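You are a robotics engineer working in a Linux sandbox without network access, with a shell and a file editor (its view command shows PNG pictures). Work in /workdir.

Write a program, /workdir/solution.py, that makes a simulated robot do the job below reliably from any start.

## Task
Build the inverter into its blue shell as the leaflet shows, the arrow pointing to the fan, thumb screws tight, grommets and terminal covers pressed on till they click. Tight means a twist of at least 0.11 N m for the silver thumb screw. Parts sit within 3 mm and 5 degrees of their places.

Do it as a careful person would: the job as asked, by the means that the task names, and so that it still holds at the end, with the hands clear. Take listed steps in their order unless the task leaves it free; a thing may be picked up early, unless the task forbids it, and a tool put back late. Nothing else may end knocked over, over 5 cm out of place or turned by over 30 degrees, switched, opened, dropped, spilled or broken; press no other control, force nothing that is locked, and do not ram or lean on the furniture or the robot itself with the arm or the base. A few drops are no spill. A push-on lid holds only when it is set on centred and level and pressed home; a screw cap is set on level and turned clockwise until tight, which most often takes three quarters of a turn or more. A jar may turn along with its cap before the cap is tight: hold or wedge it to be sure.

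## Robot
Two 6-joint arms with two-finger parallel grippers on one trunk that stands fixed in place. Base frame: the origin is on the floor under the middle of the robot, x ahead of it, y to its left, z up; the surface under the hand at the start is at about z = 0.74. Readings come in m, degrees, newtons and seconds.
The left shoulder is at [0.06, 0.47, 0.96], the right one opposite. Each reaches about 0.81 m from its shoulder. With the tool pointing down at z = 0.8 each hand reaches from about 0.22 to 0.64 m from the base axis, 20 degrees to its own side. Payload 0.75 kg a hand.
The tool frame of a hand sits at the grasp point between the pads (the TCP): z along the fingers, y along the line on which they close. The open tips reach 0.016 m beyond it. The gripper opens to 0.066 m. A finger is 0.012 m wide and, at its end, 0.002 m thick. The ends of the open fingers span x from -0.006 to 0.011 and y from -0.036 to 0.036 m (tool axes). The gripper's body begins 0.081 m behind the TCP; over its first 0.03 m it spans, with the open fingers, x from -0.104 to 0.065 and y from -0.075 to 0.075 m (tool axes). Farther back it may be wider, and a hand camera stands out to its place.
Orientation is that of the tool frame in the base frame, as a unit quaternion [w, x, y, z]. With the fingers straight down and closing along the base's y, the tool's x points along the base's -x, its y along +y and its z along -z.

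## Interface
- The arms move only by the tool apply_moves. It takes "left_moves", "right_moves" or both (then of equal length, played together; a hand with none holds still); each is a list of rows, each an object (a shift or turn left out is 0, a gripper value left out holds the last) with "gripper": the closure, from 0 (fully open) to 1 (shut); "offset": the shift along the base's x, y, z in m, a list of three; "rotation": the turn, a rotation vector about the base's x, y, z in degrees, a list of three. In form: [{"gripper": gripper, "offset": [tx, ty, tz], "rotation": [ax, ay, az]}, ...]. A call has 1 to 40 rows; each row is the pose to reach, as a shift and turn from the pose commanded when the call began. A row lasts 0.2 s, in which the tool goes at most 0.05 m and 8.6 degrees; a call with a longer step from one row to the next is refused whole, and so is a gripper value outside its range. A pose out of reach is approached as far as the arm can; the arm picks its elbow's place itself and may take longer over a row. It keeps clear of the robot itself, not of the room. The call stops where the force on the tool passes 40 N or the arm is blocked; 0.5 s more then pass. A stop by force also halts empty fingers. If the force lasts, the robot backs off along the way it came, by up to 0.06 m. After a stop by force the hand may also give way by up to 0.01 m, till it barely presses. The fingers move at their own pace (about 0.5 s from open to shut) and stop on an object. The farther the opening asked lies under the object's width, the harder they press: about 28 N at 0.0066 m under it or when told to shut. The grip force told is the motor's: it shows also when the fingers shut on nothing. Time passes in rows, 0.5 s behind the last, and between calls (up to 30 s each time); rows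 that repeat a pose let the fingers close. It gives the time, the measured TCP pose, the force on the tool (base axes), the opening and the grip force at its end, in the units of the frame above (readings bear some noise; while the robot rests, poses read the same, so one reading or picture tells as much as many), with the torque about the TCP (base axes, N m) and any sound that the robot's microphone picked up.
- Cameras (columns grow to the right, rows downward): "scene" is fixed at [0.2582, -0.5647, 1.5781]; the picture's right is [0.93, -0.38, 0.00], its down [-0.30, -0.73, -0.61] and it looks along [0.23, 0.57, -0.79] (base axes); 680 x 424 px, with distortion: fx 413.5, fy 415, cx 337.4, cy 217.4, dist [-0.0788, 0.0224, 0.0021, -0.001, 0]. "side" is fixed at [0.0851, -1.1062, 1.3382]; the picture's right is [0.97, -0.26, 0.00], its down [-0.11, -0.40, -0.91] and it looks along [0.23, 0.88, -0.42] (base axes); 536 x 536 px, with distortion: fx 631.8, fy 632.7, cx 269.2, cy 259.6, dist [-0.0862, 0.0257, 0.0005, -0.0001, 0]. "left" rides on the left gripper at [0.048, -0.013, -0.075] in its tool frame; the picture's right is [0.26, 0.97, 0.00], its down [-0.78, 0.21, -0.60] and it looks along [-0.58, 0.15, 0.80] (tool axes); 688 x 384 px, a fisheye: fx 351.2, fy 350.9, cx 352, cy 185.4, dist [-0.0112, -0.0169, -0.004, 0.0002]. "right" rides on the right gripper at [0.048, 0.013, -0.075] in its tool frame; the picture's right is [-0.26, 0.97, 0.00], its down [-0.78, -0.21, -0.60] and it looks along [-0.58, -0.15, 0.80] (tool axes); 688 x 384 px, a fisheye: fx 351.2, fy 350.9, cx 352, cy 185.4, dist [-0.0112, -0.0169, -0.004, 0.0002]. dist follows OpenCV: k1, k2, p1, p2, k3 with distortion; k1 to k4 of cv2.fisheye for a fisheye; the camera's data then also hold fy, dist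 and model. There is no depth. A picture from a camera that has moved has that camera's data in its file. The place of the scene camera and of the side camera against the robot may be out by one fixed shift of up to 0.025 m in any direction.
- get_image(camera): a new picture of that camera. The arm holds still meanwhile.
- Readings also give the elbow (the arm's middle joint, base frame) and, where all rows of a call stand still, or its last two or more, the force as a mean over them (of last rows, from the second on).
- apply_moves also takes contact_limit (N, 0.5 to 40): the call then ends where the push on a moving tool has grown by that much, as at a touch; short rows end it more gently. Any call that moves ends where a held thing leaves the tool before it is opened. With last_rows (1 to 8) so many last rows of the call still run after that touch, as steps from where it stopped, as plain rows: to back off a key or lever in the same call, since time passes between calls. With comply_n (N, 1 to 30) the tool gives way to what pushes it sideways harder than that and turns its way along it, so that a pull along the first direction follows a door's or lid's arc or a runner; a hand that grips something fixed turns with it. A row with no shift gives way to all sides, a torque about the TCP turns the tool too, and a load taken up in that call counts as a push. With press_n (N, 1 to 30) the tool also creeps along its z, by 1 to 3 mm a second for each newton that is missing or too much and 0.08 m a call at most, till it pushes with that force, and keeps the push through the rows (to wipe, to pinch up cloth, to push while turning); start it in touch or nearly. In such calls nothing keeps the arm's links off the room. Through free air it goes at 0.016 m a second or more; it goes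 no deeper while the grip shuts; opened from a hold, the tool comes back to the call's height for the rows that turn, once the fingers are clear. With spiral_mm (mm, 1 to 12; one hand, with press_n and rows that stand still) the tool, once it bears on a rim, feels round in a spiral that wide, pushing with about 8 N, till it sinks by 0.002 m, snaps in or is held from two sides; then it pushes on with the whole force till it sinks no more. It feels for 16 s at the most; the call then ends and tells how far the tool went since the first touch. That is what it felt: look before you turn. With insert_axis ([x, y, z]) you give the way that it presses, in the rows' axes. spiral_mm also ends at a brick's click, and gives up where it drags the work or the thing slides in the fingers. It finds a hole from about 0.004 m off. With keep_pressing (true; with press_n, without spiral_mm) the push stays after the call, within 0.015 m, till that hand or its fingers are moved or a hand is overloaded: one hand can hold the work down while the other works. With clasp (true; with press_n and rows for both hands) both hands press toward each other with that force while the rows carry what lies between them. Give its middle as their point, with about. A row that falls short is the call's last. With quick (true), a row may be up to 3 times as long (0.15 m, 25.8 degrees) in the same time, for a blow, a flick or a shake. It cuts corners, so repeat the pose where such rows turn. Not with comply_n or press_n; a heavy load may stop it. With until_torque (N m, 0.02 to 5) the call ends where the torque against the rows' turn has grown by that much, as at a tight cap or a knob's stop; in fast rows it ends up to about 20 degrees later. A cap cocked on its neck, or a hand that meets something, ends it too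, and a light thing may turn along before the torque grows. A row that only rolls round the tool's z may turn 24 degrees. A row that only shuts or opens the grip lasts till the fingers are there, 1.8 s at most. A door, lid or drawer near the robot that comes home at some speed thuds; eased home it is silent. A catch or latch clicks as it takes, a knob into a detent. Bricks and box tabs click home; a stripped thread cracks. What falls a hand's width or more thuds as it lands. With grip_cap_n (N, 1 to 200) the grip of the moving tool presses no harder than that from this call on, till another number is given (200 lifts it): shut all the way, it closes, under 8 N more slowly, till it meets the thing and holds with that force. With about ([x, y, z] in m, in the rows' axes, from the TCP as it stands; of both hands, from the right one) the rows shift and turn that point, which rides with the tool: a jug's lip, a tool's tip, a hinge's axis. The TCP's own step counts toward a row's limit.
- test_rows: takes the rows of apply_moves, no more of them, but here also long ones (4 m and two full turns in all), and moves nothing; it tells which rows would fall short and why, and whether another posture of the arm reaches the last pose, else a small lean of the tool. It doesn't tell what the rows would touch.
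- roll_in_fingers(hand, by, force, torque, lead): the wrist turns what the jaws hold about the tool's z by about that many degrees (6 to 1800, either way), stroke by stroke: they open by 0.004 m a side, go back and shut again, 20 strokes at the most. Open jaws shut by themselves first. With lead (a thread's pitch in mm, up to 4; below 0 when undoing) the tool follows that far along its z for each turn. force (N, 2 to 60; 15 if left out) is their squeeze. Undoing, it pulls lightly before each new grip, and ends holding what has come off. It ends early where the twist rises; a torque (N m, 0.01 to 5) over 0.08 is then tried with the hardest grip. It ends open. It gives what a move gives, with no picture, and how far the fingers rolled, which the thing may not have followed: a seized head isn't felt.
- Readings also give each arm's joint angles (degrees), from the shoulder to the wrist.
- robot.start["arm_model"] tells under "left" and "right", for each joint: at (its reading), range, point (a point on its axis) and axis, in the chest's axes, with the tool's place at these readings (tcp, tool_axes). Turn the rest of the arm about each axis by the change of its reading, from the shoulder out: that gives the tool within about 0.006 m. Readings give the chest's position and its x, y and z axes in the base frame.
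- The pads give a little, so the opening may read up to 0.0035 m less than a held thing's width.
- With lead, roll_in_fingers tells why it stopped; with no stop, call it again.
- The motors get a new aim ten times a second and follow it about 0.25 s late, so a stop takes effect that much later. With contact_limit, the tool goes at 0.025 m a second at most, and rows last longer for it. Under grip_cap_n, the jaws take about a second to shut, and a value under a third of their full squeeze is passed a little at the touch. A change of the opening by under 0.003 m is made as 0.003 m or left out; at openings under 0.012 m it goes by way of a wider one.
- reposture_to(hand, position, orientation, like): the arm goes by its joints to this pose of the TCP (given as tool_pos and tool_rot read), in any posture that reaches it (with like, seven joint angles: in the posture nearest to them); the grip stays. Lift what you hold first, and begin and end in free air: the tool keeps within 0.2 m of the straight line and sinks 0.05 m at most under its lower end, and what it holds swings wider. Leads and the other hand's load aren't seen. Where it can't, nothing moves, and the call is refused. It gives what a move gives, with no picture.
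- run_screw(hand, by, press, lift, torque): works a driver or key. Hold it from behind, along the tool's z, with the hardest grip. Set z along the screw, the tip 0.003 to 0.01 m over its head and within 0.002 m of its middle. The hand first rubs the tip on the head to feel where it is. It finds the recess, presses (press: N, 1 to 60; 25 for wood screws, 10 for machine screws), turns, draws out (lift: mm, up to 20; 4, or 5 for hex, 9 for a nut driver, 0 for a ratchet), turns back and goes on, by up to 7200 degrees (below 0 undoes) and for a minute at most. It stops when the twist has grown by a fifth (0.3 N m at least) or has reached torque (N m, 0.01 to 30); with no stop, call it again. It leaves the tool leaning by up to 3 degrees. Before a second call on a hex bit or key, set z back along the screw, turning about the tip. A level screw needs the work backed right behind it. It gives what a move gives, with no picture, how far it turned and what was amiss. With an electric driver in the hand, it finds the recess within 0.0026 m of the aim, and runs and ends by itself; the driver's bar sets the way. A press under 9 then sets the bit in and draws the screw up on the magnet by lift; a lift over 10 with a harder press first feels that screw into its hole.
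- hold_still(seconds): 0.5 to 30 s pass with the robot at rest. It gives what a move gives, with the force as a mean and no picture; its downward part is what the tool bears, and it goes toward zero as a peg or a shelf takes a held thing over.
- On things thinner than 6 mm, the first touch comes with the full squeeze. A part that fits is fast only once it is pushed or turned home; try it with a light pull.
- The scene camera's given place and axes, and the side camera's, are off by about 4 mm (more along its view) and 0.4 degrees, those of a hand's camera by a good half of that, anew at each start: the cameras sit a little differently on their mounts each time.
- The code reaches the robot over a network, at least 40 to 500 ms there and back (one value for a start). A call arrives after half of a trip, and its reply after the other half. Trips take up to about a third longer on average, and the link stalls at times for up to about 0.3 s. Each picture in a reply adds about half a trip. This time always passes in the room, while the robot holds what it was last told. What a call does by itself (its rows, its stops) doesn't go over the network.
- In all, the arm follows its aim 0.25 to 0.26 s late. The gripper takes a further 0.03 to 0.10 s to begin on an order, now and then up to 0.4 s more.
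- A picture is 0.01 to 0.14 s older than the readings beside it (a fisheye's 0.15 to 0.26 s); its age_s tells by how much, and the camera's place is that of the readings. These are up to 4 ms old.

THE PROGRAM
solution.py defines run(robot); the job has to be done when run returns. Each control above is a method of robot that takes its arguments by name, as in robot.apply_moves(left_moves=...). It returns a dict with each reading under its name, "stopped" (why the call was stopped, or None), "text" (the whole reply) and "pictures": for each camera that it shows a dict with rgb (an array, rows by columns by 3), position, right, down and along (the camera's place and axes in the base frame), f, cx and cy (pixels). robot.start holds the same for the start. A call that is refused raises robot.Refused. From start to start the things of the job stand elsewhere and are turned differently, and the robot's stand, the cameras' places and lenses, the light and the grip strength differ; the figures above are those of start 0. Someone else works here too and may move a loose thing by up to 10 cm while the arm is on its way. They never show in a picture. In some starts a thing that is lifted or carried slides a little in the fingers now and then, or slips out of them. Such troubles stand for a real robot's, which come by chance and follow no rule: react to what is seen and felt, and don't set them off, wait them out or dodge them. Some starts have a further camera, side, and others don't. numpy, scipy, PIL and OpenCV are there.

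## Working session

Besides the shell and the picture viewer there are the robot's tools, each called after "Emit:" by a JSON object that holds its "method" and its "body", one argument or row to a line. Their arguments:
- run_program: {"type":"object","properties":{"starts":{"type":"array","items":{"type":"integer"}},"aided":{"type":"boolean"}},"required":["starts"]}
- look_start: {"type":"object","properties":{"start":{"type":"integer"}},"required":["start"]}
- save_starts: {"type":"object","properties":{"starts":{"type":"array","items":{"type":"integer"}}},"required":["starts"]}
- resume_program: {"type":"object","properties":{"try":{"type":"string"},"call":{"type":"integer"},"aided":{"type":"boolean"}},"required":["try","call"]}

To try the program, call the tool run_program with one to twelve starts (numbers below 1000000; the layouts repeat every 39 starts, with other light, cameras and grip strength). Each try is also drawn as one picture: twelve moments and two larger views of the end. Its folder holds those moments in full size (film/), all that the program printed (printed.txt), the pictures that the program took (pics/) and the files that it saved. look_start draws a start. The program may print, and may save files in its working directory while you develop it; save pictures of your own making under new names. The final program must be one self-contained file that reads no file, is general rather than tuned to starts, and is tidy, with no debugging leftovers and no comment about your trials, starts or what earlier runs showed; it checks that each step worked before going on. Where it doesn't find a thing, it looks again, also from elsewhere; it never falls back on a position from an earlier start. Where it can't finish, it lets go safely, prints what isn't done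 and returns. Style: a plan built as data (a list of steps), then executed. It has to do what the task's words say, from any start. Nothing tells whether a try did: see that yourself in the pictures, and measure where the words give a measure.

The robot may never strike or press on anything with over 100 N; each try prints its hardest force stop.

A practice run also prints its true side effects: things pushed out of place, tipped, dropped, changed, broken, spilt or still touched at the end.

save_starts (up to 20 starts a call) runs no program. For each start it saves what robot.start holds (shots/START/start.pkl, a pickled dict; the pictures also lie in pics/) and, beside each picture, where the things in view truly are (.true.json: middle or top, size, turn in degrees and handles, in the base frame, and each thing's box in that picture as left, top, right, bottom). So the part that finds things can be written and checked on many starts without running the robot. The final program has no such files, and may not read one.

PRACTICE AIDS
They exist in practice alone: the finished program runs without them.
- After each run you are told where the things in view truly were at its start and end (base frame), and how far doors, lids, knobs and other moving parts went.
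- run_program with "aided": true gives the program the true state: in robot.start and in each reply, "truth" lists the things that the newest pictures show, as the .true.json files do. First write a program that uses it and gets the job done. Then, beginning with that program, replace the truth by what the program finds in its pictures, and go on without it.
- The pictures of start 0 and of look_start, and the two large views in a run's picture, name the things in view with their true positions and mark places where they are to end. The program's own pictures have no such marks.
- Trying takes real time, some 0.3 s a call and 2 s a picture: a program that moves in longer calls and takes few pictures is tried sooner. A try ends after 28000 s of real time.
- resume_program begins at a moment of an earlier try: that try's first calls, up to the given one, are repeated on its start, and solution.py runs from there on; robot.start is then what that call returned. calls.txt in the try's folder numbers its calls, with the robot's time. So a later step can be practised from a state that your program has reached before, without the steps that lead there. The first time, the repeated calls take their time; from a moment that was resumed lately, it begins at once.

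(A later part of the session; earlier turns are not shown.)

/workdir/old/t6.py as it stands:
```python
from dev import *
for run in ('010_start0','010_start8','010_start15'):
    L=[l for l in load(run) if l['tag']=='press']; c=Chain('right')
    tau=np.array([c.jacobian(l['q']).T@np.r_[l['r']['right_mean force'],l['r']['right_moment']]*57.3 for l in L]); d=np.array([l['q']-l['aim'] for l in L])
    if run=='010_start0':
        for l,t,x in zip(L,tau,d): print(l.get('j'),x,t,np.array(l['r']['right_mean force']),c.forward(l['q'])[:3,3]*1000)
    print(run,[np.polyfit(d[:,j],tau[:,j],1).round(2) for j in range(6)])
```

```bash
cd /workdir && cat src/l_find.py t6.py exp/s1.py exp/hook.py build.py
```

```text
# ---------------------------------------------------------------- finding things in pictures

Match = namedtuple("Match", "score gain T rest")
TELLING = ("yellow", "red", "copper", "brass")


class Chart:
    """A grid on a level of the base frame, onto which pictures are laid as if seen from above."""

    def __init__(self, centre, half, step):
        self.step = step
        x, y = (c + step * np.arange(-round(h / step), round(h / step) + 1) for c, h in zip(centre, np.ones(2) * half))
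        self.points = np.stack([*np.meshgrid(x, y, indexing="ij"), np.full((len(x), len(y)), centre[2])], -1).astype(np.float32)

    def cells(self, points):
        return (points[..., :2] - self.points[0, 0, :2]) / self.step

    def lay(self, view, hidden=(), rim=3 * MM):
        """A picture's colours on the grid, and what each is worth: less from afar, nothing where a `hidden` shape covers or shades it."""
        eye = view.T[:3, 3]
        uv = view.project(self.points)
        height = eye[2] - self.points[0, 0, 2]
        covered = np.zeros(uv.shape[:2], np.uint8)
        for shape, T in hidden:
            for solid in shape.solids:
                corners = apply(T, solid.corners)
                rays = np.vstack([corners, corners * (1, 1, 0) + TABLE * Z]) - eye
                shadow = self.cells(eye - rays * height / np.minimum(rays[:, 2:], -0.03))
                cv2.fillConvexPoly(covered, cv2.convexHull(shadow[:, ::-1].round().astype(np.int32)), 1)
        covered = cv2.dilate(covered, np.ones((2 * round(rim / self.step) + 1,) * 2))
        worth = view.sample(view.clear, uv) * (1 - covered) * (height ** 2 / ((self.points - eye) ** 2).sum(axis=-1)) ** 2
        return view.sample(view.colour, uv), np.float32(worth)

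    def blur(self, image, width):
        return cv2.GaussianBlur(image, (0, 0), width / self.step)

    def evidence(self, paint, colour, worth):
        """For (1) or against (-1) a paint in each cell. Bare metal shows by its gleam against its own shadow."""
        if paint != "silver":
            like = likeness(paint, colour)
            return like - (1 - like) * (0.25 + 0.75 * likeness("bench", colour))
        bright, usable = colour.mean(axis=-1), (worth > 0) * likeness(paint, colour) + np.float32(1e-4)
        around = self.blur(bright * usable, 4 * MM) / self.blur(usable, 4 * MM) + 0.05
        return np.tanh((bright / around - 0.95) / 0.08) * usable

    def share(self, views, paint, hidden=()):
        """How much of each cell has a paint, over all pictures."""
        total = weight = np.float32(0)
        for view in views:
            colour, worth = self.lay(view, hidden)
            if worth.max() > 0.05:
                total = total + worth * (np.abs(self.evidence(paint, colour, worth)) if paint == "silver" else likeness(paint, colour))
                weight = weight + worth
        return total / (weight + 0.05) + np.zeros(self.points.shape[:2], np.float32)

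    def peaks(self, image, apart, count):
        """The places of the highest values."""
        image, found = image.copy(), []
        for _ in range(count):
            i, j = np.unravel_index(image.argmax(), image.shape)
            if image[i, j] > 0.05:
                found.append(self.points[i, j].astype(float))
                cv2.circle(image, (int(j), int(i)), round(apart / self.step), 0, -1)
        return found


def match(views, shape, rests, at, hidden=()):
    """The resting pose near a point in which a shape best explains the best few pictures, or None."""
    step = float(np.clip(shape.radius / 18, 0.8 * MM, 5 * MM))
    margin = round((0.45 * shape.radius + 4 * MM) / step)
    chart = Chart(at, 1.25 * shape.radius + margin * step, step)
    inner = (slice(margin, -margin),) * 2
    laid = [(view, *chart.lay(view, hidden, 0)) for view in views if norm(view.T[:3, 3] - at) < 0.45]
    laid = [(view.T[:3, 3], worth, {p: np.float32(worth * chart.evidence(p, colour, worth)) for p in set(shape.paints) - {"", "any"}})
            for view, colour, worth in sorted(laid, key=lambda one: -one[2][inner].sum())[:3]]
    points, best = chart.points[inner], None
    for rest in rests if laid else ():
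        for T in spins(np.eye(4), rest.turns):
            T = shift(at[0], at[1], TABLE) @ T @ rest.T
            T[:2, 3] += at[:2] - apply(T, shape.middle)[:2]
            gain, most = 0, 0
            for eye, worth, evidence in laid:
                solid = shape.cast(apply(inv(T), eye), unit(points.reshape(-1, 3) - eye) @ T[:3, :3])[1]
                paints = shape.paints[solid].reshape(points.shape[:2])
                stencils = {p: np.float32(paints == p) * (3 if p in TELLING and p != shape.paints[0] else 1) for p in evidence}
                own = sum(cv2.matchTemplate(evidence[p], stencils[p], cv2.TM_CCORR) for p in evidence)
                gain = gain + (own + 3 * cv2.dilate(own, np.ones((2 * round(1.6 * MM / step) + 1,) * 2))) / 4
                most = most + cv2.matchTemplate(worth + np.float32(0.05), sum(stencils.values()), cv2.TM_CCORR)
            i, j = np.unravel_index(gain.argmax(), gain.shape)
            if best is None or gain[i, j] * step ** 2 > best.gain:
                best = Match(gain[i, j] / most[i, j], gain[i, j] * step ** 2, shift((i - margin) * step, (j - margin) * step) @ T, rest)
    return best


def search(views, kind, centre, half, hidden=(), count=1):
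    """The best matches for a kind of thing within an area, the best first."""
    size = kind.shape.radius
    chart = Chart(np.r_[centre[:2], TABLE + apply(kind.rests[0].T, kind.shape.middle)[2]], half, np.clip(size / 8, 1.5 * MM, 6 * MM))
    share = chart.blur(chart.share(views, kind.shape.paints[0], hidden), size / 8)
    share = chart.blur(cv2.morphologyEx(share, cv2.MORPH_OPEN, np.ones((1 + round(7 * MM / chart.step),) * 2)), size / 3)
    found = [match(views, kind.shape, kind.rests, p, hidden) for p in chart.peaks(share, 1.2 * size, count + 1 + 4 * (size < 0.03))]
    return sorted((m for m in found if m), key=lambda m: -m.gain * max(m.score, 0))


def largest_patch(mask):
    count, labels, stats, _ = cv2.connectedComponentsWithStats(np.uint8(mask))
    return labels == 1 + stats[1:, cv2.CC_STAT_AREA].argmax() if count > 1 else None


def find_bounds(views):
    """Where the bench ends, as a flat shape of what lies round it, and where the leaflet stands; each with its pose."""
    chart = Chart((0.52, 0, TABLE), (0.38, 0.75), 4 * MM)
    top = largest_patch(cv2.morphologyEx(np.uint8(chart.share(views, "bench") > 0.5), cv2.MORPH_OPEN, np.ones((4, 4))))
    if top is None:
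        raise Trouble("the bench is not to be seen")
    x, y = (np.where(top, chart.points[..., k], np.nan) / MM for k in (0, 1))
    near = np.percentile(np.nanmin(x[:, top.any(axis=0)], axis=0), 25)
    rows = y[top.any(axis=1)][3:90]
    right, left = np.percentile(np.nanmin(rows, axis=1), 8), np.percentile(np.nanmax(rows, axis=1), 85)
    bounds = [(Shape([box(*sides, (-1, 0), "any") for sides in (
        ((0, near), (-900, 900)), ((0, 1000), (-900, right)), ((0, 1000), (left, 900)))], 20.0), shift(z=TABLE))]
    paper = (chart.share(views, "paper", bounds) > 0.4) & (chart.points[..., 0] > near * MM + 0.3)
    paper = largest_patch(cv2.morphologyEx(np.uint8(paper), cv2.MORPH_CLOSE, np.ones((5, 5))))
    if paper is not None and paper.sum() > 100:
        corners = cv2.approxPolyDP(cv2.convexHull(chart.points[paper][:, :2].copy()), 0.012, True)[:, 0]
        sides = [(a, b) for a, b in zip(corners, np.roll(corners, -1, axis=0)) if abs(wrap(heading(b - a) + 90)) < 30]
        for a, b in sorted(sides, key=lambda side: -norm(side[1] - side[0]))[:1]:
            bounds.append((leaflet(), flat(*(a + b) / 2, heading(b - a) + 90)))
    return bounds
from dev import *
exec(open('exp/aid.py').read().split('KINDS=')[0])
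S=[int(a) for a in sys.argv[1:]] or [0,1,4,7,10,14,16,17,19,29,30,37]
def place(cell,kind,m,mm=10,deg=5):
    t=cell.add(kind.name,kind.shape); t.T=m.T; t.put(None,m.T,t.level_doubt([mm,mm,m.rest.rise],[m.rest.lean,m.rest.lean,deg if m.rest.turns>1 else .1])); return t
def again(cell,V,things):
    for v in V:
        v.arm.read(v.reply); v.q=v.arm.q
        for t in things:
            if norm((apply(t.pose,t.shape.middle)-v.T[:3,3])[:2])<.25: measure(v,t,t.shape,cell.screening(t,v.T[:3,3]))
    for v in V: v.T=v.arm.chain.forward(v.q+v.arm.joints.offset)@v.arm.camera.T
for s in S:
    t0=time.time(); cell,V,tr=replay(s); out=[]
    def show(key,ms,n=1):
        c=[true_pose(t) for t in tr if key in t['name']]
        def err(m):
            if not c: return f'{m.T[0,3]:.2f},{m.T[1,3]:.2f}/{heading(m.T[:3,0]):.0f}'
            T=min(c,key=lambda T:norm((T-m.T)[:3,3])); ax=2 if key in('screw','grommet','cover') else 0
            return f'{norm((T-m.T)[:2,3])*1e3:.0f}/{angle_between(T[:3,ax],m.T[:3,ax]):.0f}'
        out.append(key[:2]+' '+','.join(f'{m.score:.2f}:{err(m)}' for m in ms[:n])+f'({ms[n].score:.2f})'*(len(ms)>n) if len(ms)>n else key[:2]+' '+','.join(f'{m.score:.2f}:{err(m)}' for m in ms))
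    B=find_bounds(V); sc=lambda: cell.scenery()[:-1]+B
    for kind,key in ((LOWER,'lower'),(UPPER,'upper'),(LINER,'liner')):
        ms=search(V,kind,(.42,0),(.24,.62),sc()); show(key,ms); place(cell,kind,ms[0])
    again(cell,V,cell.things); t1=time.time(); B=find_bounds(V); 0 and out.append(str([B[0][0].solids[0].corners[:,0].max().round(3),B[0][0].solids[1].corners[:,1].max().round(3),B[0][0].solids[2].corners[:,1].min().round(3)]+[(T[:2,3].round(2),round(heading(T[:3,0]))) for _,T in B[1:]]).replace('np.float64','').replace('array',''))
    for kind,key in ((BOARD,'board'),(FAN,'fan'),(OUTLET,'outlet'),(PAD,'pad')):
        ms=search(V,kind,(.47,0),(.28,.55),sc()); show(key,ms); place(cell,kind,ms[0])
    for kind,key in ((RACK,'rack'),(STAND,'stand')):
        c=cell.things[4 if kind is RACK else 2].pose[:3,3]
        ms=search(V,kind,c,.08,sc()); show(key,ms); ms and place(cell,kind,ms[0])
    ms=search(V,STRIP,(.42,0),(.24,.62),sc()); show('strip',ms); place(cell,STRIP,ms[0])
    again(cell,V,cell.things[3:])
    for kind,key,n in ((RED_COVER,'red',1),(BLACK_COVER,'cover',1),(GROMMET,'grommet',4),(SCREW,'screw',4)):
        hid=[(t.shape,t.pose) for t in cell.things if t.name!='strip' or kind is SCREW]+B
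        ms=search(V,kind,(.48,0),(.31,.52),hid,n); show(key,ms,n)
        for m in ms[:n]: place(cell,kind,m)
    print(s,' '.join(out),f'{t1-t0:.0f}s {time.time()-t1:.0f}s',flush=True)
    pickle.dump(dict(T=[v.T for v in V],things=[(t.name,t.pose) for t in cell.things],B=[(([o.corners*1e3 for o in sh.solids]),T) for sh,T in B]),open(f'v/cal{s}.pkl','wb'))
import pickle
def effort_all(q, T):
    q = np.moveaxis(q, -1, 0)
    over = np.maximum(0, [(45 - q[2]) / 22, (q[2] - 145) / 15, (35 - q[4]) / 18, (q[4] - 105) / 12, (abs(q[3]) - 70) / 60, (abs(q[5]) - 130) / 30])
    cost = (over ** 2).sum(axis=0)
    return np.where(np.isnan(cost) | (T[..., 2, 2] > -0.35), np.inf, cost)
GAZES=np.array([turn(Z,b)@turn(Y,180-s)@turn(Z,r) for s in (8,20,32,44) for b in range(0,360,20) for r in range(0,360,20)])
def viewpoint(arm,target,distance):
    T=pose(target)@GAZES@shift(z=-distance)@turn(X,-10)@inv(arm.camera.T)
    q=arm.joints_for_all(T); slant=np.degrees(np.arccos(-GAZES[:,2,2]))
    cost=effort_all(q,T)+(slant/25)**2+np.nan_to_num((((q-arm.q)/(200,200,200,90,200,200))**2).sum(1))
    cost=cost+1e3*np.maximum(0,T[:,0,3]-.57)
    return q[np.argmin(cost)]
def run(robot):
    cell=Cell(robot); calibrate(cell); log=[]
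    keep=lambda p: dict(p,rgb=cv2.imencode('.webp',p['rgb'],[64,101])[1])
    for a in cell.arms: a.swing_to(a.joints_for(pointing(a,(0.33,-0.43*a.chain.sense,0.98))))
    r=robot.get_image(camera='scene'); log.append(dict(side='scene',pic=keep(r['pictures']['scene']),truth=r['truth']))
    for a in cell.arms:
        for x,y in ((.28,.46),(.28,.26),(.28,.06),(.47,.06),(.47,.26),(.47,.46),(.65,.40),(.65,.22),(.63,.04)):
            q=viewpoint(a,(x,-y*a.chain.sense,TABLE),.25); cell.travel(a,q)
            r=robot.get_image(camera=a.side); log.append(dict(side=a.side,pic=keep(r['pictures'][a.side]),truth=r['truth'],q=a.q,reply={k:v for k,v in a.reply.items() if k!='pictures'}))
    pickle.dump(dict(log=log,start=dict(robot.start,pictures={k:keep(p) for k,p in robot.start['pictures'].items()})),open('log.pkl','wb'))
import pickle,time as _time
np.set_printoptions(linewidth=200,precision=2,suppress=True)
SIX=np.array([1e3,1e3,1e3,57.3,57.3,57.3])
NOTE=['']; COUNT=[0]; LOG=open('log.txt','w')
def say(*a):
    print(*a,file=LOG); LOG.flush()
def _overlay(view,items,scale=1.5):
    im=cv2.resize((255*(view.rgb[:,:,::-1]/255.)**.75).astype(np.uint8),None,fx=scale,fy=scale,interpolation=cv2.INTER_CUBIC)
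    for shape,T,col in items:
        Tc=inv(view.T)@T; P=apply(Tc,shape.samples[shape.outline(inv(Tc)[:3,3]),:3]); uv=((view.pixels(P[P[:,2]>.01])+.5)*scale).astype(int)
        uv=uv[(uv>=0).all(1)&(uv<im.shape[1::-1]).all(1)]; im[uv[:,1],uv[:,0]]=col
    return im
_observe=Cell.observe
def observe(self,arm,*a,**k):
    before={t:t.pose for t in self.things}; tool=arm.tool.pose
    v=_observe(self,arm,*a,**k); COUNT[0]+=1
    im=_overlay(v,[(t.shape,t.pose,(0,255,255) if t is arm.load else (0,255,0)) for t in v.fits]+[(t.shape,t.pose,(0,0,255)) for t in v.missed])
    cv2.putText(im,f'{COUNT[0]} {NOTE[0]} t={arm.reply["time"]} gap={arm.gap:.1f}',(5,im.shape[0]-8),0,.6,(255,255,255),1); cv2.imwrite(f'o{COUNT[0]:03d}.jpg',im,[1,88])
    def mv(t): return norm((apply(inv(arm.tool.pose)@t.pose,t.shape.middle)-apply(inv(tool)@before[t],t.shape.middle)))*1e3
    say(f' o{COUNT[0]} {arm.side[0]} '+' '.join(f'{t.name}:{f.cover:.2f}/{mv(t):.1f}' for t,f in v.fits.items() if t in before)+' | '+' '.join(f'{t.name}:{f.cover:.2f}({f.seen})' for t,f in v.missed.items() if f.seen>12))
    pickle.dump(dict(T=v.T,M=arm.camera.T,gap=arm.gap,side=arm.side,things=[(t.name,t.pose) for t in self.things],note=NOTE[0],tool=arm.tool.pose,load=arm.load and self.things.index(arm.load),pic=CALLS['pic']),open(f'o{COUNT[0]:03d}.pkl','wb')) if KEEP else 0
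    return v
Cell.observe=observe
KEEP=True; CALLS={}
_take=Arm.take
def take(self,picture): CALLS['pic']=dict(picture,rgb=cv2.imencode('.webp',picture['rgb'],[64,101])[1]); return _take(self,picture)
Arm.take=take
_read=Arm.read
def read(self,reply):
    _read(self,reply); known=('time','left','right','chest')
    extra=[l for l in reply['text'].split('\n') if l and not l.startswith(known)]
    extra=[l for l in extra if not l.startswith('stops so far')]
    if extra and reply['time']>0: say('   !!',reply['time'],' | '.join(extra)[:400])
Arm.read=read
def note(*a): NOTE[0]=' '.join(str(x) for x in a); say('==',NOTE[0])

_settle=Arm.settle
def settle(self,goal,spot,slack,short=0.0,**k):
    t0=self.reply['time']; N[0]=0; r=_settle(self,goal,spot,slack,short,**k); say(f'  settle n={N[0]} left={r:.2f}',-twist(inv(self.tool.pose@spot)@goal)*SIX); return r
Arm.settle=settle; N=[0]; _nudge=Arm.nudge
def nudge(self,step):
    q=self.q; _nudge(self,step); N[0]+=1; NUD.write(' '.join(f'{x:.3f}' for x in np.r_[N[0],step,self.q-q,self.bias,self.drag])+'\n'); NUD.flush()
Arm.nudge=nudge; NUD=open('nudges.txt','w')

_steer=Arm.steer; STE=open('steers.txt','w')
def steer(self,path,*a,**k):
    q=self.q; b=self.bias.copy(); d=self.drag.copy(); r=_steer(self,path,*a,**k); late=path[-1]-([q]+list(path))[len(path)//2]
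    STE.write(self.side+' '+(self.load.name if self.load else '-')+' '+' '.join(f'{x:.3f}' for x in np.r_[path[-1],late,self.q-path[-1],b,d])+'\n'); STE.flush(); return r
Arm.steer=steer

def watch(robot):
    g=robot.get_image
    def get_image(**k):
        r=g(**k); CALLS['truth']=r.get('truth',[]); return r
    try: robot.get_image=get_image
    except Exception as e: say('cannot wrap',e)
def true_near(name,p):
    c=[t for t in CALLS.get('truth',[]) if name in t['name']]
    if not c: return None
    t=min(c,key=lambda t:norm(np.array(t['centre'])-p[:3])); return t['centre'],t['yaw'],t['tilt']
import sys,glob
"""build.py [extra files]: concatenates src/*.py (all, or those before the letter given as -x) and extras into solution.py"""
args=sys.argv[1:]; upto='z'
if args and args[0].startswith('-'): upto=args.pop(0)[1]
s=''.join(open(f).read() for f in sorted(glob.glob('/workdir/src/*.py')) if f.split('/')[-1][0]<=upto)
for a in args: s+='\n\n'+open(a).read()
if args: s='import os; os.environ["OMP_NUM_THREADS"]=os.environ["OPENBLAS_NUM_THREADS"]="1"\n'+s
open('/workdir/solution.py','w').write(s); compile(s,'solution.py','exec'); print(len(s.splitlines()),'lines')
```

```bash
cd /workdir && cat dev.py tab.py exp/aid.py exp/common.py; cat exp/e5.py exp/e6.py
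```

```text
import os; os.environ["OMP_NUM_THREADS"]=os.environ["OPENBLAS_NUM_THREADS"]="1"
import pickle,glob,json,os,sys,time
for _f in sorted(glob.glob('/workdir/src/*.py')): exec(compile(open(_f).read(),_f,'exec'))
from mont import montage
np.set_printoptions(linewidth=200,precision=2,suppress=True)
def load(run,name='log'): return pickle.load(open(glob.glob(f'/workdir/runs/{run}*/{name}.pkl')[0],'rb'))
def overlay(view,items,scale=2,crop=None,gamma=0.75):
    im=(255*(view.rgb[:,:,::-1]/255.)**gamma).astype(np.uint8)
    im=cv2.resize(im,None,fx=scale,fy=scale,interpolation=cv2.INTER_CUBIC)
    cols=[(0,0,255),(0,255,0),(255,0,255),(0,255,255),(255,255,0)]
    for k,(shape,T) in enumerate(items):
        Tc=inv(view.T)@T
        idx=shape.outline(inv(Tc)[:3,3]); P=apply(Tc,shape.samples[idx,:3]); uv=view.pixels(P[P[:,2]>.01])
        for u,v in (uv+.5)*scale-.5:
            if -5<u<1e4 and -5<v<1e4: cv2.circle(im,(int(round(u)),int(round(v))),0 if scale<2.5 else 1,cols[k%5],-1)
    if crop is not None:
        x0,y0,x1,y1=[int(c*scale) for c in crop]; im=im[y0:y1,x0:x1]
    return np.ascontiguousarray(im)
def crop_at(v,p,half=50,scale=3,items=()):
    u,w=np.clip(v.project(np.array(p)).astype(int),half,v.size-half)
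    return overlay(v,items,scale,(u-half,w-half,u+half,w+half))
def rect(v,F,o,ax,ay,x,y,res=5,gamma=.6,step=10):
    xs=np.arange(x[0],x[1],1/res); ys=np.arange(y[1],y[0],-1/res); P=np.array(o)+xs[None,:,None]*np.array(ax)+ys[:,None,None]*np.array(ay)
    uv=v.project(apply(F,P*MM)).astype(np.float32); im=cv2.remap(v.rgb[:,:,::-1].copy(),uv[...,0],uv[...,1],cv2.INTER_CUBIC); im=(255*(im/255.)**gamma).astype(np.uint8)
    for a in range(-400,400,step):
        for b in range(-400,400,step):
            if x[0]<a<x[1] and y[0]<b<y[1]: cv2.circle(im,(int((a-x[0])*res),int((y[1]-b)*res)),1,(0,255,255),-1)
        if x[0]<a<x[1]: cv2.putText(im,str(a),(int((a-x[0])*res)-10,im.shape[0]-4),0,.35,(0,255,0),1)
        if y[0]<a<y[1]: cv2.putText(im,str(a),(1,int((y[1]-a)*res)+4),0,.35,(0,255,0),1)
    return im
def tune(make,params,obs,fixed=(),rounds=(4,3,2,2),prior=1.0,verbose=True):
    """obs: list of dict(view,T,spread[,guess,extra]); joint fit of the dims and each pose (Schur)"""
    P=dict(params); names=[k for k in P if k not in fixed]; P0=dict(P)
    for o in obs: o.setdefault('guess',o['T'].copy())
    for reach in rounds:
        H=np.eye(len(names))/prior**2/25; b=np.array([P0[k]-P[k] for k in names])/prior**2/25; cov=[]
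        sh=make(**P); S=sh.samples; D=[]
        for k in names:
            s2=make(**{**P,k:P[k]+0.01}); d=np.zeros((len(S),3))
            for si,(a,c) in enumerate(zip(sh.solids,s2.solids)):
                dc=(c.corners-a.corners)/0.01
                if not np.abs(dc).max()>1e-9 or not a.drawn: continue
                rows=np.flatnonzero(S[:,13]==si); j=0
                for e in a.edges:
                    cnt=max(1,round(norm(e[1]-e[0])/sh.spacing)); t=((np.arange(cnt)+.5)/cnt)[:,None]
                    i0=np.abs(a.corners-e[0]).sum(1).argmin(); i1=np.abs(a.corners-e[1]).sum(1).argmin()
                    d[rows[j:j+cnt]]=dc[i0]*(1-t)+dc[i1]*t; j+=cnt
            D.append(d)
        D=np.array(D)
        for o in obs:
            v=o['view']
            f=fit_shape(v,sh,o['guess'],o['spread'],(reach,),start=o['T'],hidden_by=o.get('hid',())); o['T']=f.T; o['cover']=f.cover; cov.append(f.cover)
            sa=inv(v.T)@f.T; e=find_edges(v,sh,sa,reach,[(a,inv(v.T)@b_) for a,b_ in o.get('hid',())])
            if len(e.index)<6: continue
            miss,J=edge_misfit(v,sa,e); sc=max(.6,reach/3); w=e.weights/(1+(miss/sc)**2)**2
            Jd=np.einsum('knj,nj->nk',D[:,e.index],J[:,:3])
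            pr=np.linalg.inv(o['spread']); A=pr+J.T@(w[:,None]*J); B=J.T@(w[:,None]*Jd); g=J.T@(w*miss)-pr@twist(inv(o['guess'])@f.T)
            H+=Jd.T@(w[:,None]*Jd)-B.T@np.linalg.solve(A,B); b+=Jd.T@(w*miss)-B.T@np.linalg.solve(A,g)
        st=np.linalg.solve(H,b)
        for k,s in zip(names,st): P[k]+=s
    sd=np.sqrt(np.diag(np.linalg.inv(H)))
    if verbose: print('cover',np.round(np.percentile(cov,[0,10,50,90]),2),', '.join(f'{k}={P[k]:.2f}'+(f'(±{s:.1f})' if s>.15 else '') for k,s in zip(names,sd)))
    return P
def read_pic(path):
    p=json.load(open(path[:-3]+'json')); p['rgb']=cv2.imread(path)[:,:,::-1].copy(); return p
def start_of(s): return pickle.load(open(f'/workdir/shots/{s}/start.pkl','rb'))
def obs(run,n):
    d=pickle.load(open(glob.glob(f'/workdir/runs/{run}*/o{n:03d}.pkl')[0],'rb')); p=dict(d['pic']); p['rgb']=cv2.imdecode(p['rgb'],1)
    v=View(p); v.T=d['T']; v.things=d['things']; v.gap=d['gap']; v.M=d['M']; v.side=d['side']; v.load=d['load']; v.note=d.get('note'); v.tool=d.get('tool'); v.n=n
    w,h=v.size; rays=v.rays(np.stack(np.meshgrid(np.arange(1,w,3),np.arange(1,h,3)),-1))
    hid=(fingers(round(v.gap*2)/2).cast(v.M[:3,3],rays@v.M[:3,:3].T)[1]>=0)|(rays[:,2]<.5)
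    v.clear=1-cv2.dilate(cv2.resize(hid.reshape((h+1)//3,-1).astype(np.uint8),(w,h),interpolation=cv2.INTER_NEAREST),np.ones((5,5),np.uint8)); return v
def all_obs(run): return [obs(run,int(f[-7:-4])) for f in sorted(glob.glob(f'/workdir/runs/{run}*/o???.pkl'))]
def poses(v,k): return [T for n,T in v.things if n==k]
def survey_log(s,run='027'):
    d=pickle.load(open(f'/workdir/runs/{run}_start{s}/log.pkl','rb'))
    for l in d['log']: l['pic']=dict(l['pic'],rgb=cv2.imdecode(l['pic']['rgb'],1))
    for k,p in d['start']['pictures'].items(): p['rgb']=cv2.imdecode(p['rgb'],1)
    return d
def replay(s,run='027'):
    d=survey_log(s,run)
    class R: start=d['start']
    cell=Cell(R); calibrate(cell); shots=[]
    for l in d['log'][1:]:
        a=cell.arms[l['side']=='right']; a.read(l['reply']); v=a.take(l['pic']); v.arm,v.reply=a,l['reply']; shots.append(v)
    tr={(t['name'],tuple(t['centre'])):t for l in d['log'] for t in l['truth']}
    return cell,shots,list(tr.values())

def calibrated(s):
    cell,V,tr=replay(s); c=pickle.load(open(f'/workdir/v/cal{s}.pkl','rb')); K={k.name:k for k in globals().values() if isinstance(k,Kind)}
    for v,T in zip(V,c['T']): v.T=T
    return V,tr,[(n,K[n].shape,T) for n,T in c['things']],[(Shape([Solid(o,'any') for o in sh]),T) for sh,T in c['B']]
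import json,glob,pickle,numpy as np,collections
def truth(s):
    T={}
    for f in glob.glob(f'shots/{s}/pics/*.true.json'):
        for t in json.load(open(f))['things']:
            T[(t['name'],tuple(t['centre']))]=t
    return list(T.values())
if __name__=='__main__':
    by=collections.defaultdict(list)
    for s in range(39):
        for t in truth(s): by[t['name']].append((s,t))
    for n,l in by.items():
        print('==',n,len(l), set(tuple(t['size']) for s,t in l), set(k for s,t in l for k in t))
        if 'screw' in n or 'grommet' in n or 'cover' in n:
            c=np.array([t['centre'] for s,t in l]); print(c.min(0),c.max(0), collections.Counter((t['tilt'],tuple(t['foot_top_z'])) for s,t in l))
        else:
            print('; '.join(f"{s}:{t['centre'][0]:.3f},{t['centre'][1]:.3f},{t['centre'][2]:.3f} {t['yaw']:.0f}/{t['tilt']}" for s,t in l))
def true_pose(t):
    """pose of a part's own frame from a truth entry (resting parts)"""
    n=t['name']; F=flat(*t['centre'][:2],t['yaw']); lo,hi=t['foot_top_z']
    if 'fan' in n: return F@shift(0,.0055,.003)
    if 'outlet' in n: return F@shift(0,-.006,.003)
    if 'board' in n: return F@turn(Z,-90)
    if 'liner' in n or 'upper' in n: return F@shift(z=lo-TABLE)
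    if 'pad' in n: return F@shift(z=t['centre'][2]-TABLE)@turn(X,t['tilt'])
    if 'grommet' in n: return F@shift(z=lo-TABLE+.0127)
    if 'cover' in n: return F@shift(z=.0095)
    if 'screw' in n: return F@shift(-.0065,0,.0074)@turn(Y,-90)
    return F
KINDS={'lower':lower_shell,'upper':upper_shell,'fan':fan_end,'outlet':outlet_end,'board':circuit_board,'liner':liner,'pad':pad,'grommet':grommet,'screw':screw,'cover':lambda:cover('black')}
def kind_of(t): return [k for k in KINDS if k in t['name']][0]
def setup(robot):
    if 'left' not in robot.start.get('pictures',{}) or 'right' not in robot.start['pictures']:
        seen={}; pics={}
        for c in ('scene','left','right'):
            r=robot.get_image(camera=c); pics.update(r['pictures']); seen.update({(t['name'],tuple(t['centre'])):t for t in r['truth']})
        for h in ('left','right'): r=robot.apply_moves(**{h+'_moves':[{'gripper':0}]*3})
        for c in ('left','right'): pics.update(robot.get_image(camera=c)['pictures'])
        robot.start=dict(r,pictures=pics,truth=list(seen.values()))
    cell=Cell(robot); calibrate(cell); P={}
    for t in robot.start['truth']:
        k=kind_of(t); th=cell.add(k,KINDS[k]()); th.rest_at(true_pose(t),5,.1 if k in('grommet','cover') else 2); P.setdefault(k,[]).append(th)
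        if k in('fan','outlet'): th.loosen(doubt(1,[3,.3,.3]))
        if k=='pad': th.loosen(doubt(1,[10,.3,.3]))
        if k=='liner': th.loosen(doubt(1,.3))
    dx,dy=P['liner'][0].pose[:2,3]-(.475,.295)
    for n,f,T in (('strip',strip,flat(.31+dx,.02+dy,90)),('rack',rack,flat(.52+dx,-.2385+dy)),('stand',stand,flat(.51+dx,.295+dy,-90))):
        P[n]=[cell.add(n,f())]; P[n][0].rest_at(T,5,1)
    
    for a in cell.arms: a.swing_to(a.joints_for(pointing(a,(0.33,-0.43*a.chain.sense,0.98)),EASY))
    note('calib')
    for a in cell.arms:
        cell.observe(a); c=P['lower'][0].pose[:3,3]*[1,1,0]
        for roll,z in ((90,.94),(-60,.91)):
            q=next(q for q in (a.joints_for(pointing(a,c+[0,0,z]+unit(a.chain.shoulder-c)*[k,k,0],15,roll),EASY) for k in (.06,.1,.14,.18)) if q is not None); cell.travel(a,q); cell.observe(a)
    return cell,P
def state(a,tag=''):
    say(f'  {tag} t={a.reply["time"]} tip={apply(a.tool.pose,PINCH)*1e3} F={a.force} gap={a.gap:.1f} grip={a.reply[a.side+"_grasp_force"]} bias={a.bias} drag={a.drag}')
def rel(th,T): return twist(inv(T)@th.pose)*SIX
def bring(cell,th,way,spin,seat,host,spot,hover,entry,slack,lean=np.eye(4),short=.0025):
    """spot: frame in the part; entry: height of first contact above the seat"""
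    a=way.arm
    def goal(h,l=lean): return host.pose@seat@shift(z=h)@l@inv(th.T@spin)
    def where(): return twist(inv(host.pose@seat@spot)@th.pose@spin@spot)*SIX
    S=lambda: th.T@spin@spot
    cell.travel(a,a.joints_for(goal(entry+hover),way.place.q)); cell.observe(a); say('  hover',where())
    a.glide(goal(entry+.006)); say('  glided',where()); cell.observe(a); say('  seen',where())
    for k in range(2):
        a.settle(goal(entry)@S(),S(),slack,short); 
        if k==0: cell.observe(a); say('  seen',where(),'sd',np.sqrt(np.diag(th.spread(host)))*SIX)
    return goal,where,S
def take_for(cell,th,G,starts,seats,host,lift=.03,**k):
    way=best_way(cell,th,G,starts,[host.pose@s for s in seats],**k)
    if not way: say('NO WAY',th.name); return None,None,None
    seat=inv(host.pose)@way.place.pose
    note(th.name,way.arm.side,round(way.cost,2),way.pick.q.round(),way.place.q.round())
    spin=pick(cell,th,way,lift); state(way.arm,'picked'); say('  inhand',twist(way.grasp.T@th.T@spin)*SIX)
    return way,spin,seat
def weigh(a):
    F=[]; T=a.tool.pose
    for z in (.02,0):
        a.play(a.aims_for(a.line(shift(z=z)@T))[:-1]); F.append(a.force[2])
    say('  weigh',F,np.mean(F))
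def run(robot):
    cell,P=setup(robot); shell=P['lower'][0]; up=P['upper'][0]; L,R=cell.arms
    up.attach(shell)
    G=pinches((0,0,0),Y,14.8,3,(45,-45,55,-55,35,-35),spare=12)[:6]
    holes=[shift(a*.101,b*.0375,.031+.0075) for a,b in CORNERS]
    for n in range(2):
        ways=[(best_way(cell,g,G,[g.pose@turn(Z,k*180) for k in (0,1)],[T for h in holes for T in spins(up.pose@shift(z=.01)@h,12)]),g) for g in P['screw']]
        say([w[0] and round(w[0].cost,2) for w in ways]); ways=[w for w in ways if w[0]]
        if not ways: break
        way,th=min(ways,key=lambda w:w[0].cost); a=way.arm; P['screw'].remove(th)
        seat=shift(z=-.01)@inv(up.pose)@way.place.pose; holes=[h for h in holes if norm((h-seat)[:3,3])>.01]
        note('screw',n,a.side,round(way.cost,2),way.pick.q.round(),way.place.q.round())
        spin=pick(cell,th,way); state(a,'picked'); say('  inhand',twist(way.grasp.T@th.T@spin)*SIX)
        goal,where,S=bring(cell,th,way,spin,seat,up,shift(z=-.0175),.03,.010,(.35,.35,1.2,2,2,5))
        a.advance(S(),.0025+.002); state(a,f'advanced {where()}'); cell.observe(a); say('  seen',where())
        base=a.aim; tip=S()[:3,3]
        for F in (3,6,9):
            a.play([base+a.yielding(-F*Z,tip)]*3); state(a,f'F={F} {where()}'); cell.observe(a)
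        a.play([a.lead(a.q,0)]*2)
        a.grip(19); cell.observe(a)
        let_go(cell,a,way.grasp.opening,-.03*a.tool.pose[:3,2]+.01*Z,up,doubt(1,5)); cell.observe(a); say('  result',twist(inv(seat)@th.T@spin)*SIX)
        h=(inv(seat)@th.T@spin)[2,3]
        top=[Grasp(turn(X,180)@shift(z=.003-.016),14.8,28,0)]
        w=best_way(cell,th,top,spins(up.pose@seat@shift(z=h),12),spins(up.pose@seat@shift(z=h),12))
        if not w: say('no top grasp'); continue
        a=w.arm; g=lambda d: up.pose@rel0@top[0].T@shift(z=-d); rel0=inv(up.pose)@w.pick.pose
        note('turn',a.side,w.pick.q.round()); cell.travel(a,a.joints_for(g(.03),w.pick.q),28); cell.observe(a); a.glide(g(.012)); cell.observe(a); a.glide(g(0),pace=.005); tips=shift(z=.013)@turn(X,180)
        a.settle(g(0)@tips,tips,(.5,.5,.7,1,1,5)); cell.observe(a)
        for k in range(4):
            a.read(robot.roll_in_fingers(hand=a.side,by=1080,force=15,torque=.15,lead=.7)); a.lose_aim(); state(a,f'rolled {twist(inv(g(0))@a.tool.pose)*SIX}'); cell.observe(a)
        a.swing_to(a.joints_for(shift(z=.04)@a.tool.pose)); cell.observe(a)
def run(robot):
    watch(robot)
    cell,P=setup(robot); shell=P['lower'][0]; up=P['upper'][0]; L,R=cell.arms; st=P['strip'][0]
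    up.attach(shell)
    G=pinches((0,0,0),Y,14.8,3,(45,-45,55,-55,35,-35),spare=12)[:6]
    slots=[shift(x*MM,0,.014+(.0075 if r<3 else .0045)) for x,r in STRIP_HOLES]
    holes=[shift(a*.101,b*.0375,.031+.0075) for a,b in CORNERS]
    top=[Grasp(turn(X,180)@shift(z=.0025-.016),14.8,28,0)]
    for n in range(2):
        ways=[(best_way(cell,g,G,[g.pose@turn(Z,k*180) for k in (0,1)],[T for h in slots for T in spins(st.pose@shift(z=.005)@h,24)]),g) for g in P['screw']]
        say([w[0] and round(w[0].cost,2) for w in ways]); ways=[w for w in ways if w[0]]
        if not ways: break
        way,th=min(ways,key=lambda w:w[0].cost); a=way.arm; P['screw'].remove(th)
        tr=lambda: true_near('screw',th.pose[:3,3])
        seat=shift(z=-.005)@inv(st.pose)@way.place.pose
        note('screw',n,a.side,round(way.cost,2),way.pick.q.round(),way.place.q.round(),seat[:3,3]*1e3)
        spin=pick(cell,th,way); state(a,'picked'); say('  inhand',twist(way.grasp.T@th.T@spin)*SIX,tr())
        entry=.014+.0175-seat[2,3]
        goal,where,S=bring(cell,th,way,spin,seat,st,shift(z=-.0175),.03,entry,(.35,.35,1.2,2,2,5)); say(tr(),true_near('strip',st.pose[:3,3]))
        a.advance(S(),.0025+.003); state(a,f'advanced {where()}'); cell.observe(a); say('  seen',where(),tr())
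        a.glide(goal(.004),pace=.002,free=False); state(a,f'down {where()}'); cell.observe(a); say('  seen',where(),tr())
        a.grip(19); cell.observe(a)
        let_go(cell,a,way.grasp.opening,-.03*a.tool.pose[:3,2]+.01*Z,st,doubt(1,5)); th.put(st,seat,doubt([.7,.7,.3],[2,2,.1])); cell.observe(a); say('  result',twist(inv(seat)@th.T)*SIX,tr())
        w=best_way(cell,th,top,spins(th.pose,24),[T for h in holes for T in spins(up.pose@shift(z=.008)@h,12)])
        if not w: say('no top grasp'); continue
        a=w.arm; seat=shift(z=-.008)@inv(up.pose)@w.place.pose; holes=[h for h in holes if norm((h-seat)[:3,3])>.01]
        note('top',a.side,w.pick.q.round(),w.place.q.round())
        spin=pick(cell,th,w); state(a,'picked'); say('  inhand',twist(w.grasp.T@th.T@spin)*SIX,tr())
        q=w.place.q.copy(); d=a.chain.sense*(-140*a.chain.sense-q[5]); 
        seat=seat@turn(Z,-d); q[5]=-140*a.chain.sense; w=w._replace(place=w.place._replace(q=q))
        goal,where,S=bring(cell,th,w,spin,seat,up,shift(z=-.0175),.03,.010,(.35,.35,1.2,1,1,9)); say(tr(),true_near('upper',up.pose[:3,3]),true_near('lower',up.pose[:3,3]),a.q)
        a.advance(S(),.0025+.002); state(a,f'advanced {where()}'); cell.observe(a); say('  seen',where(),tr())
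        base=a.aim; tip=S()[:3,3]
        a.play([base+a.yielding(-5*Z,tip)]*3); state(a,f'pressed {where()}'); cell.observe(a); say('   ',tr())
        e6=np.eye(6)[5]*a.chain.sense
        def stroke(total,parts,look=False):
            for k in range(parts):
                a.play([a.aim+e6*total/parts]*2)
                if look: cell.observe(a)
                say(f'   roll q={a.q[5]:.1f} lag={(a.aim-a.q)[5]*a.chain.sense:.2f} Mz={a.reply[a.side+"_moment"][2]} F={a.force} gap={a.gap:.1f} tip={apply(inv(up.pose@seat)@a.tool.pose,[0,0,.016])*1e3}',tr() if look else '')
                if abs((a.aim-a.q)[5])>1.9: return True
        stroke(280,7,n==0)
        a.play([a.lead(a.q,0)]*2); a.grip(24); th.attach(up); a.load=None; cell.observe(a); say('   released',tr())
        a.play([a.aim-e6*280]*2)
        T=a.tool.pose; a.glide(shift(z=(up.pose@seat)[2,3]-.003-apply(T,[0,0,.016])[2])@T,pace=.003,free=False)
        for k in range(11):
            a.grip(0); done=stroke(280,7)
            a.grip(24); cell.observe(a); say('   ',k,tr(),true_near('upper',up.pose[:3,3]))
            if done: break
            a.play([a.aim-e6*280]*2)
        a.glide(shift(z=.04)@a.tool.pose,free=False); cell.observe(a); say('  end',tr())
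```

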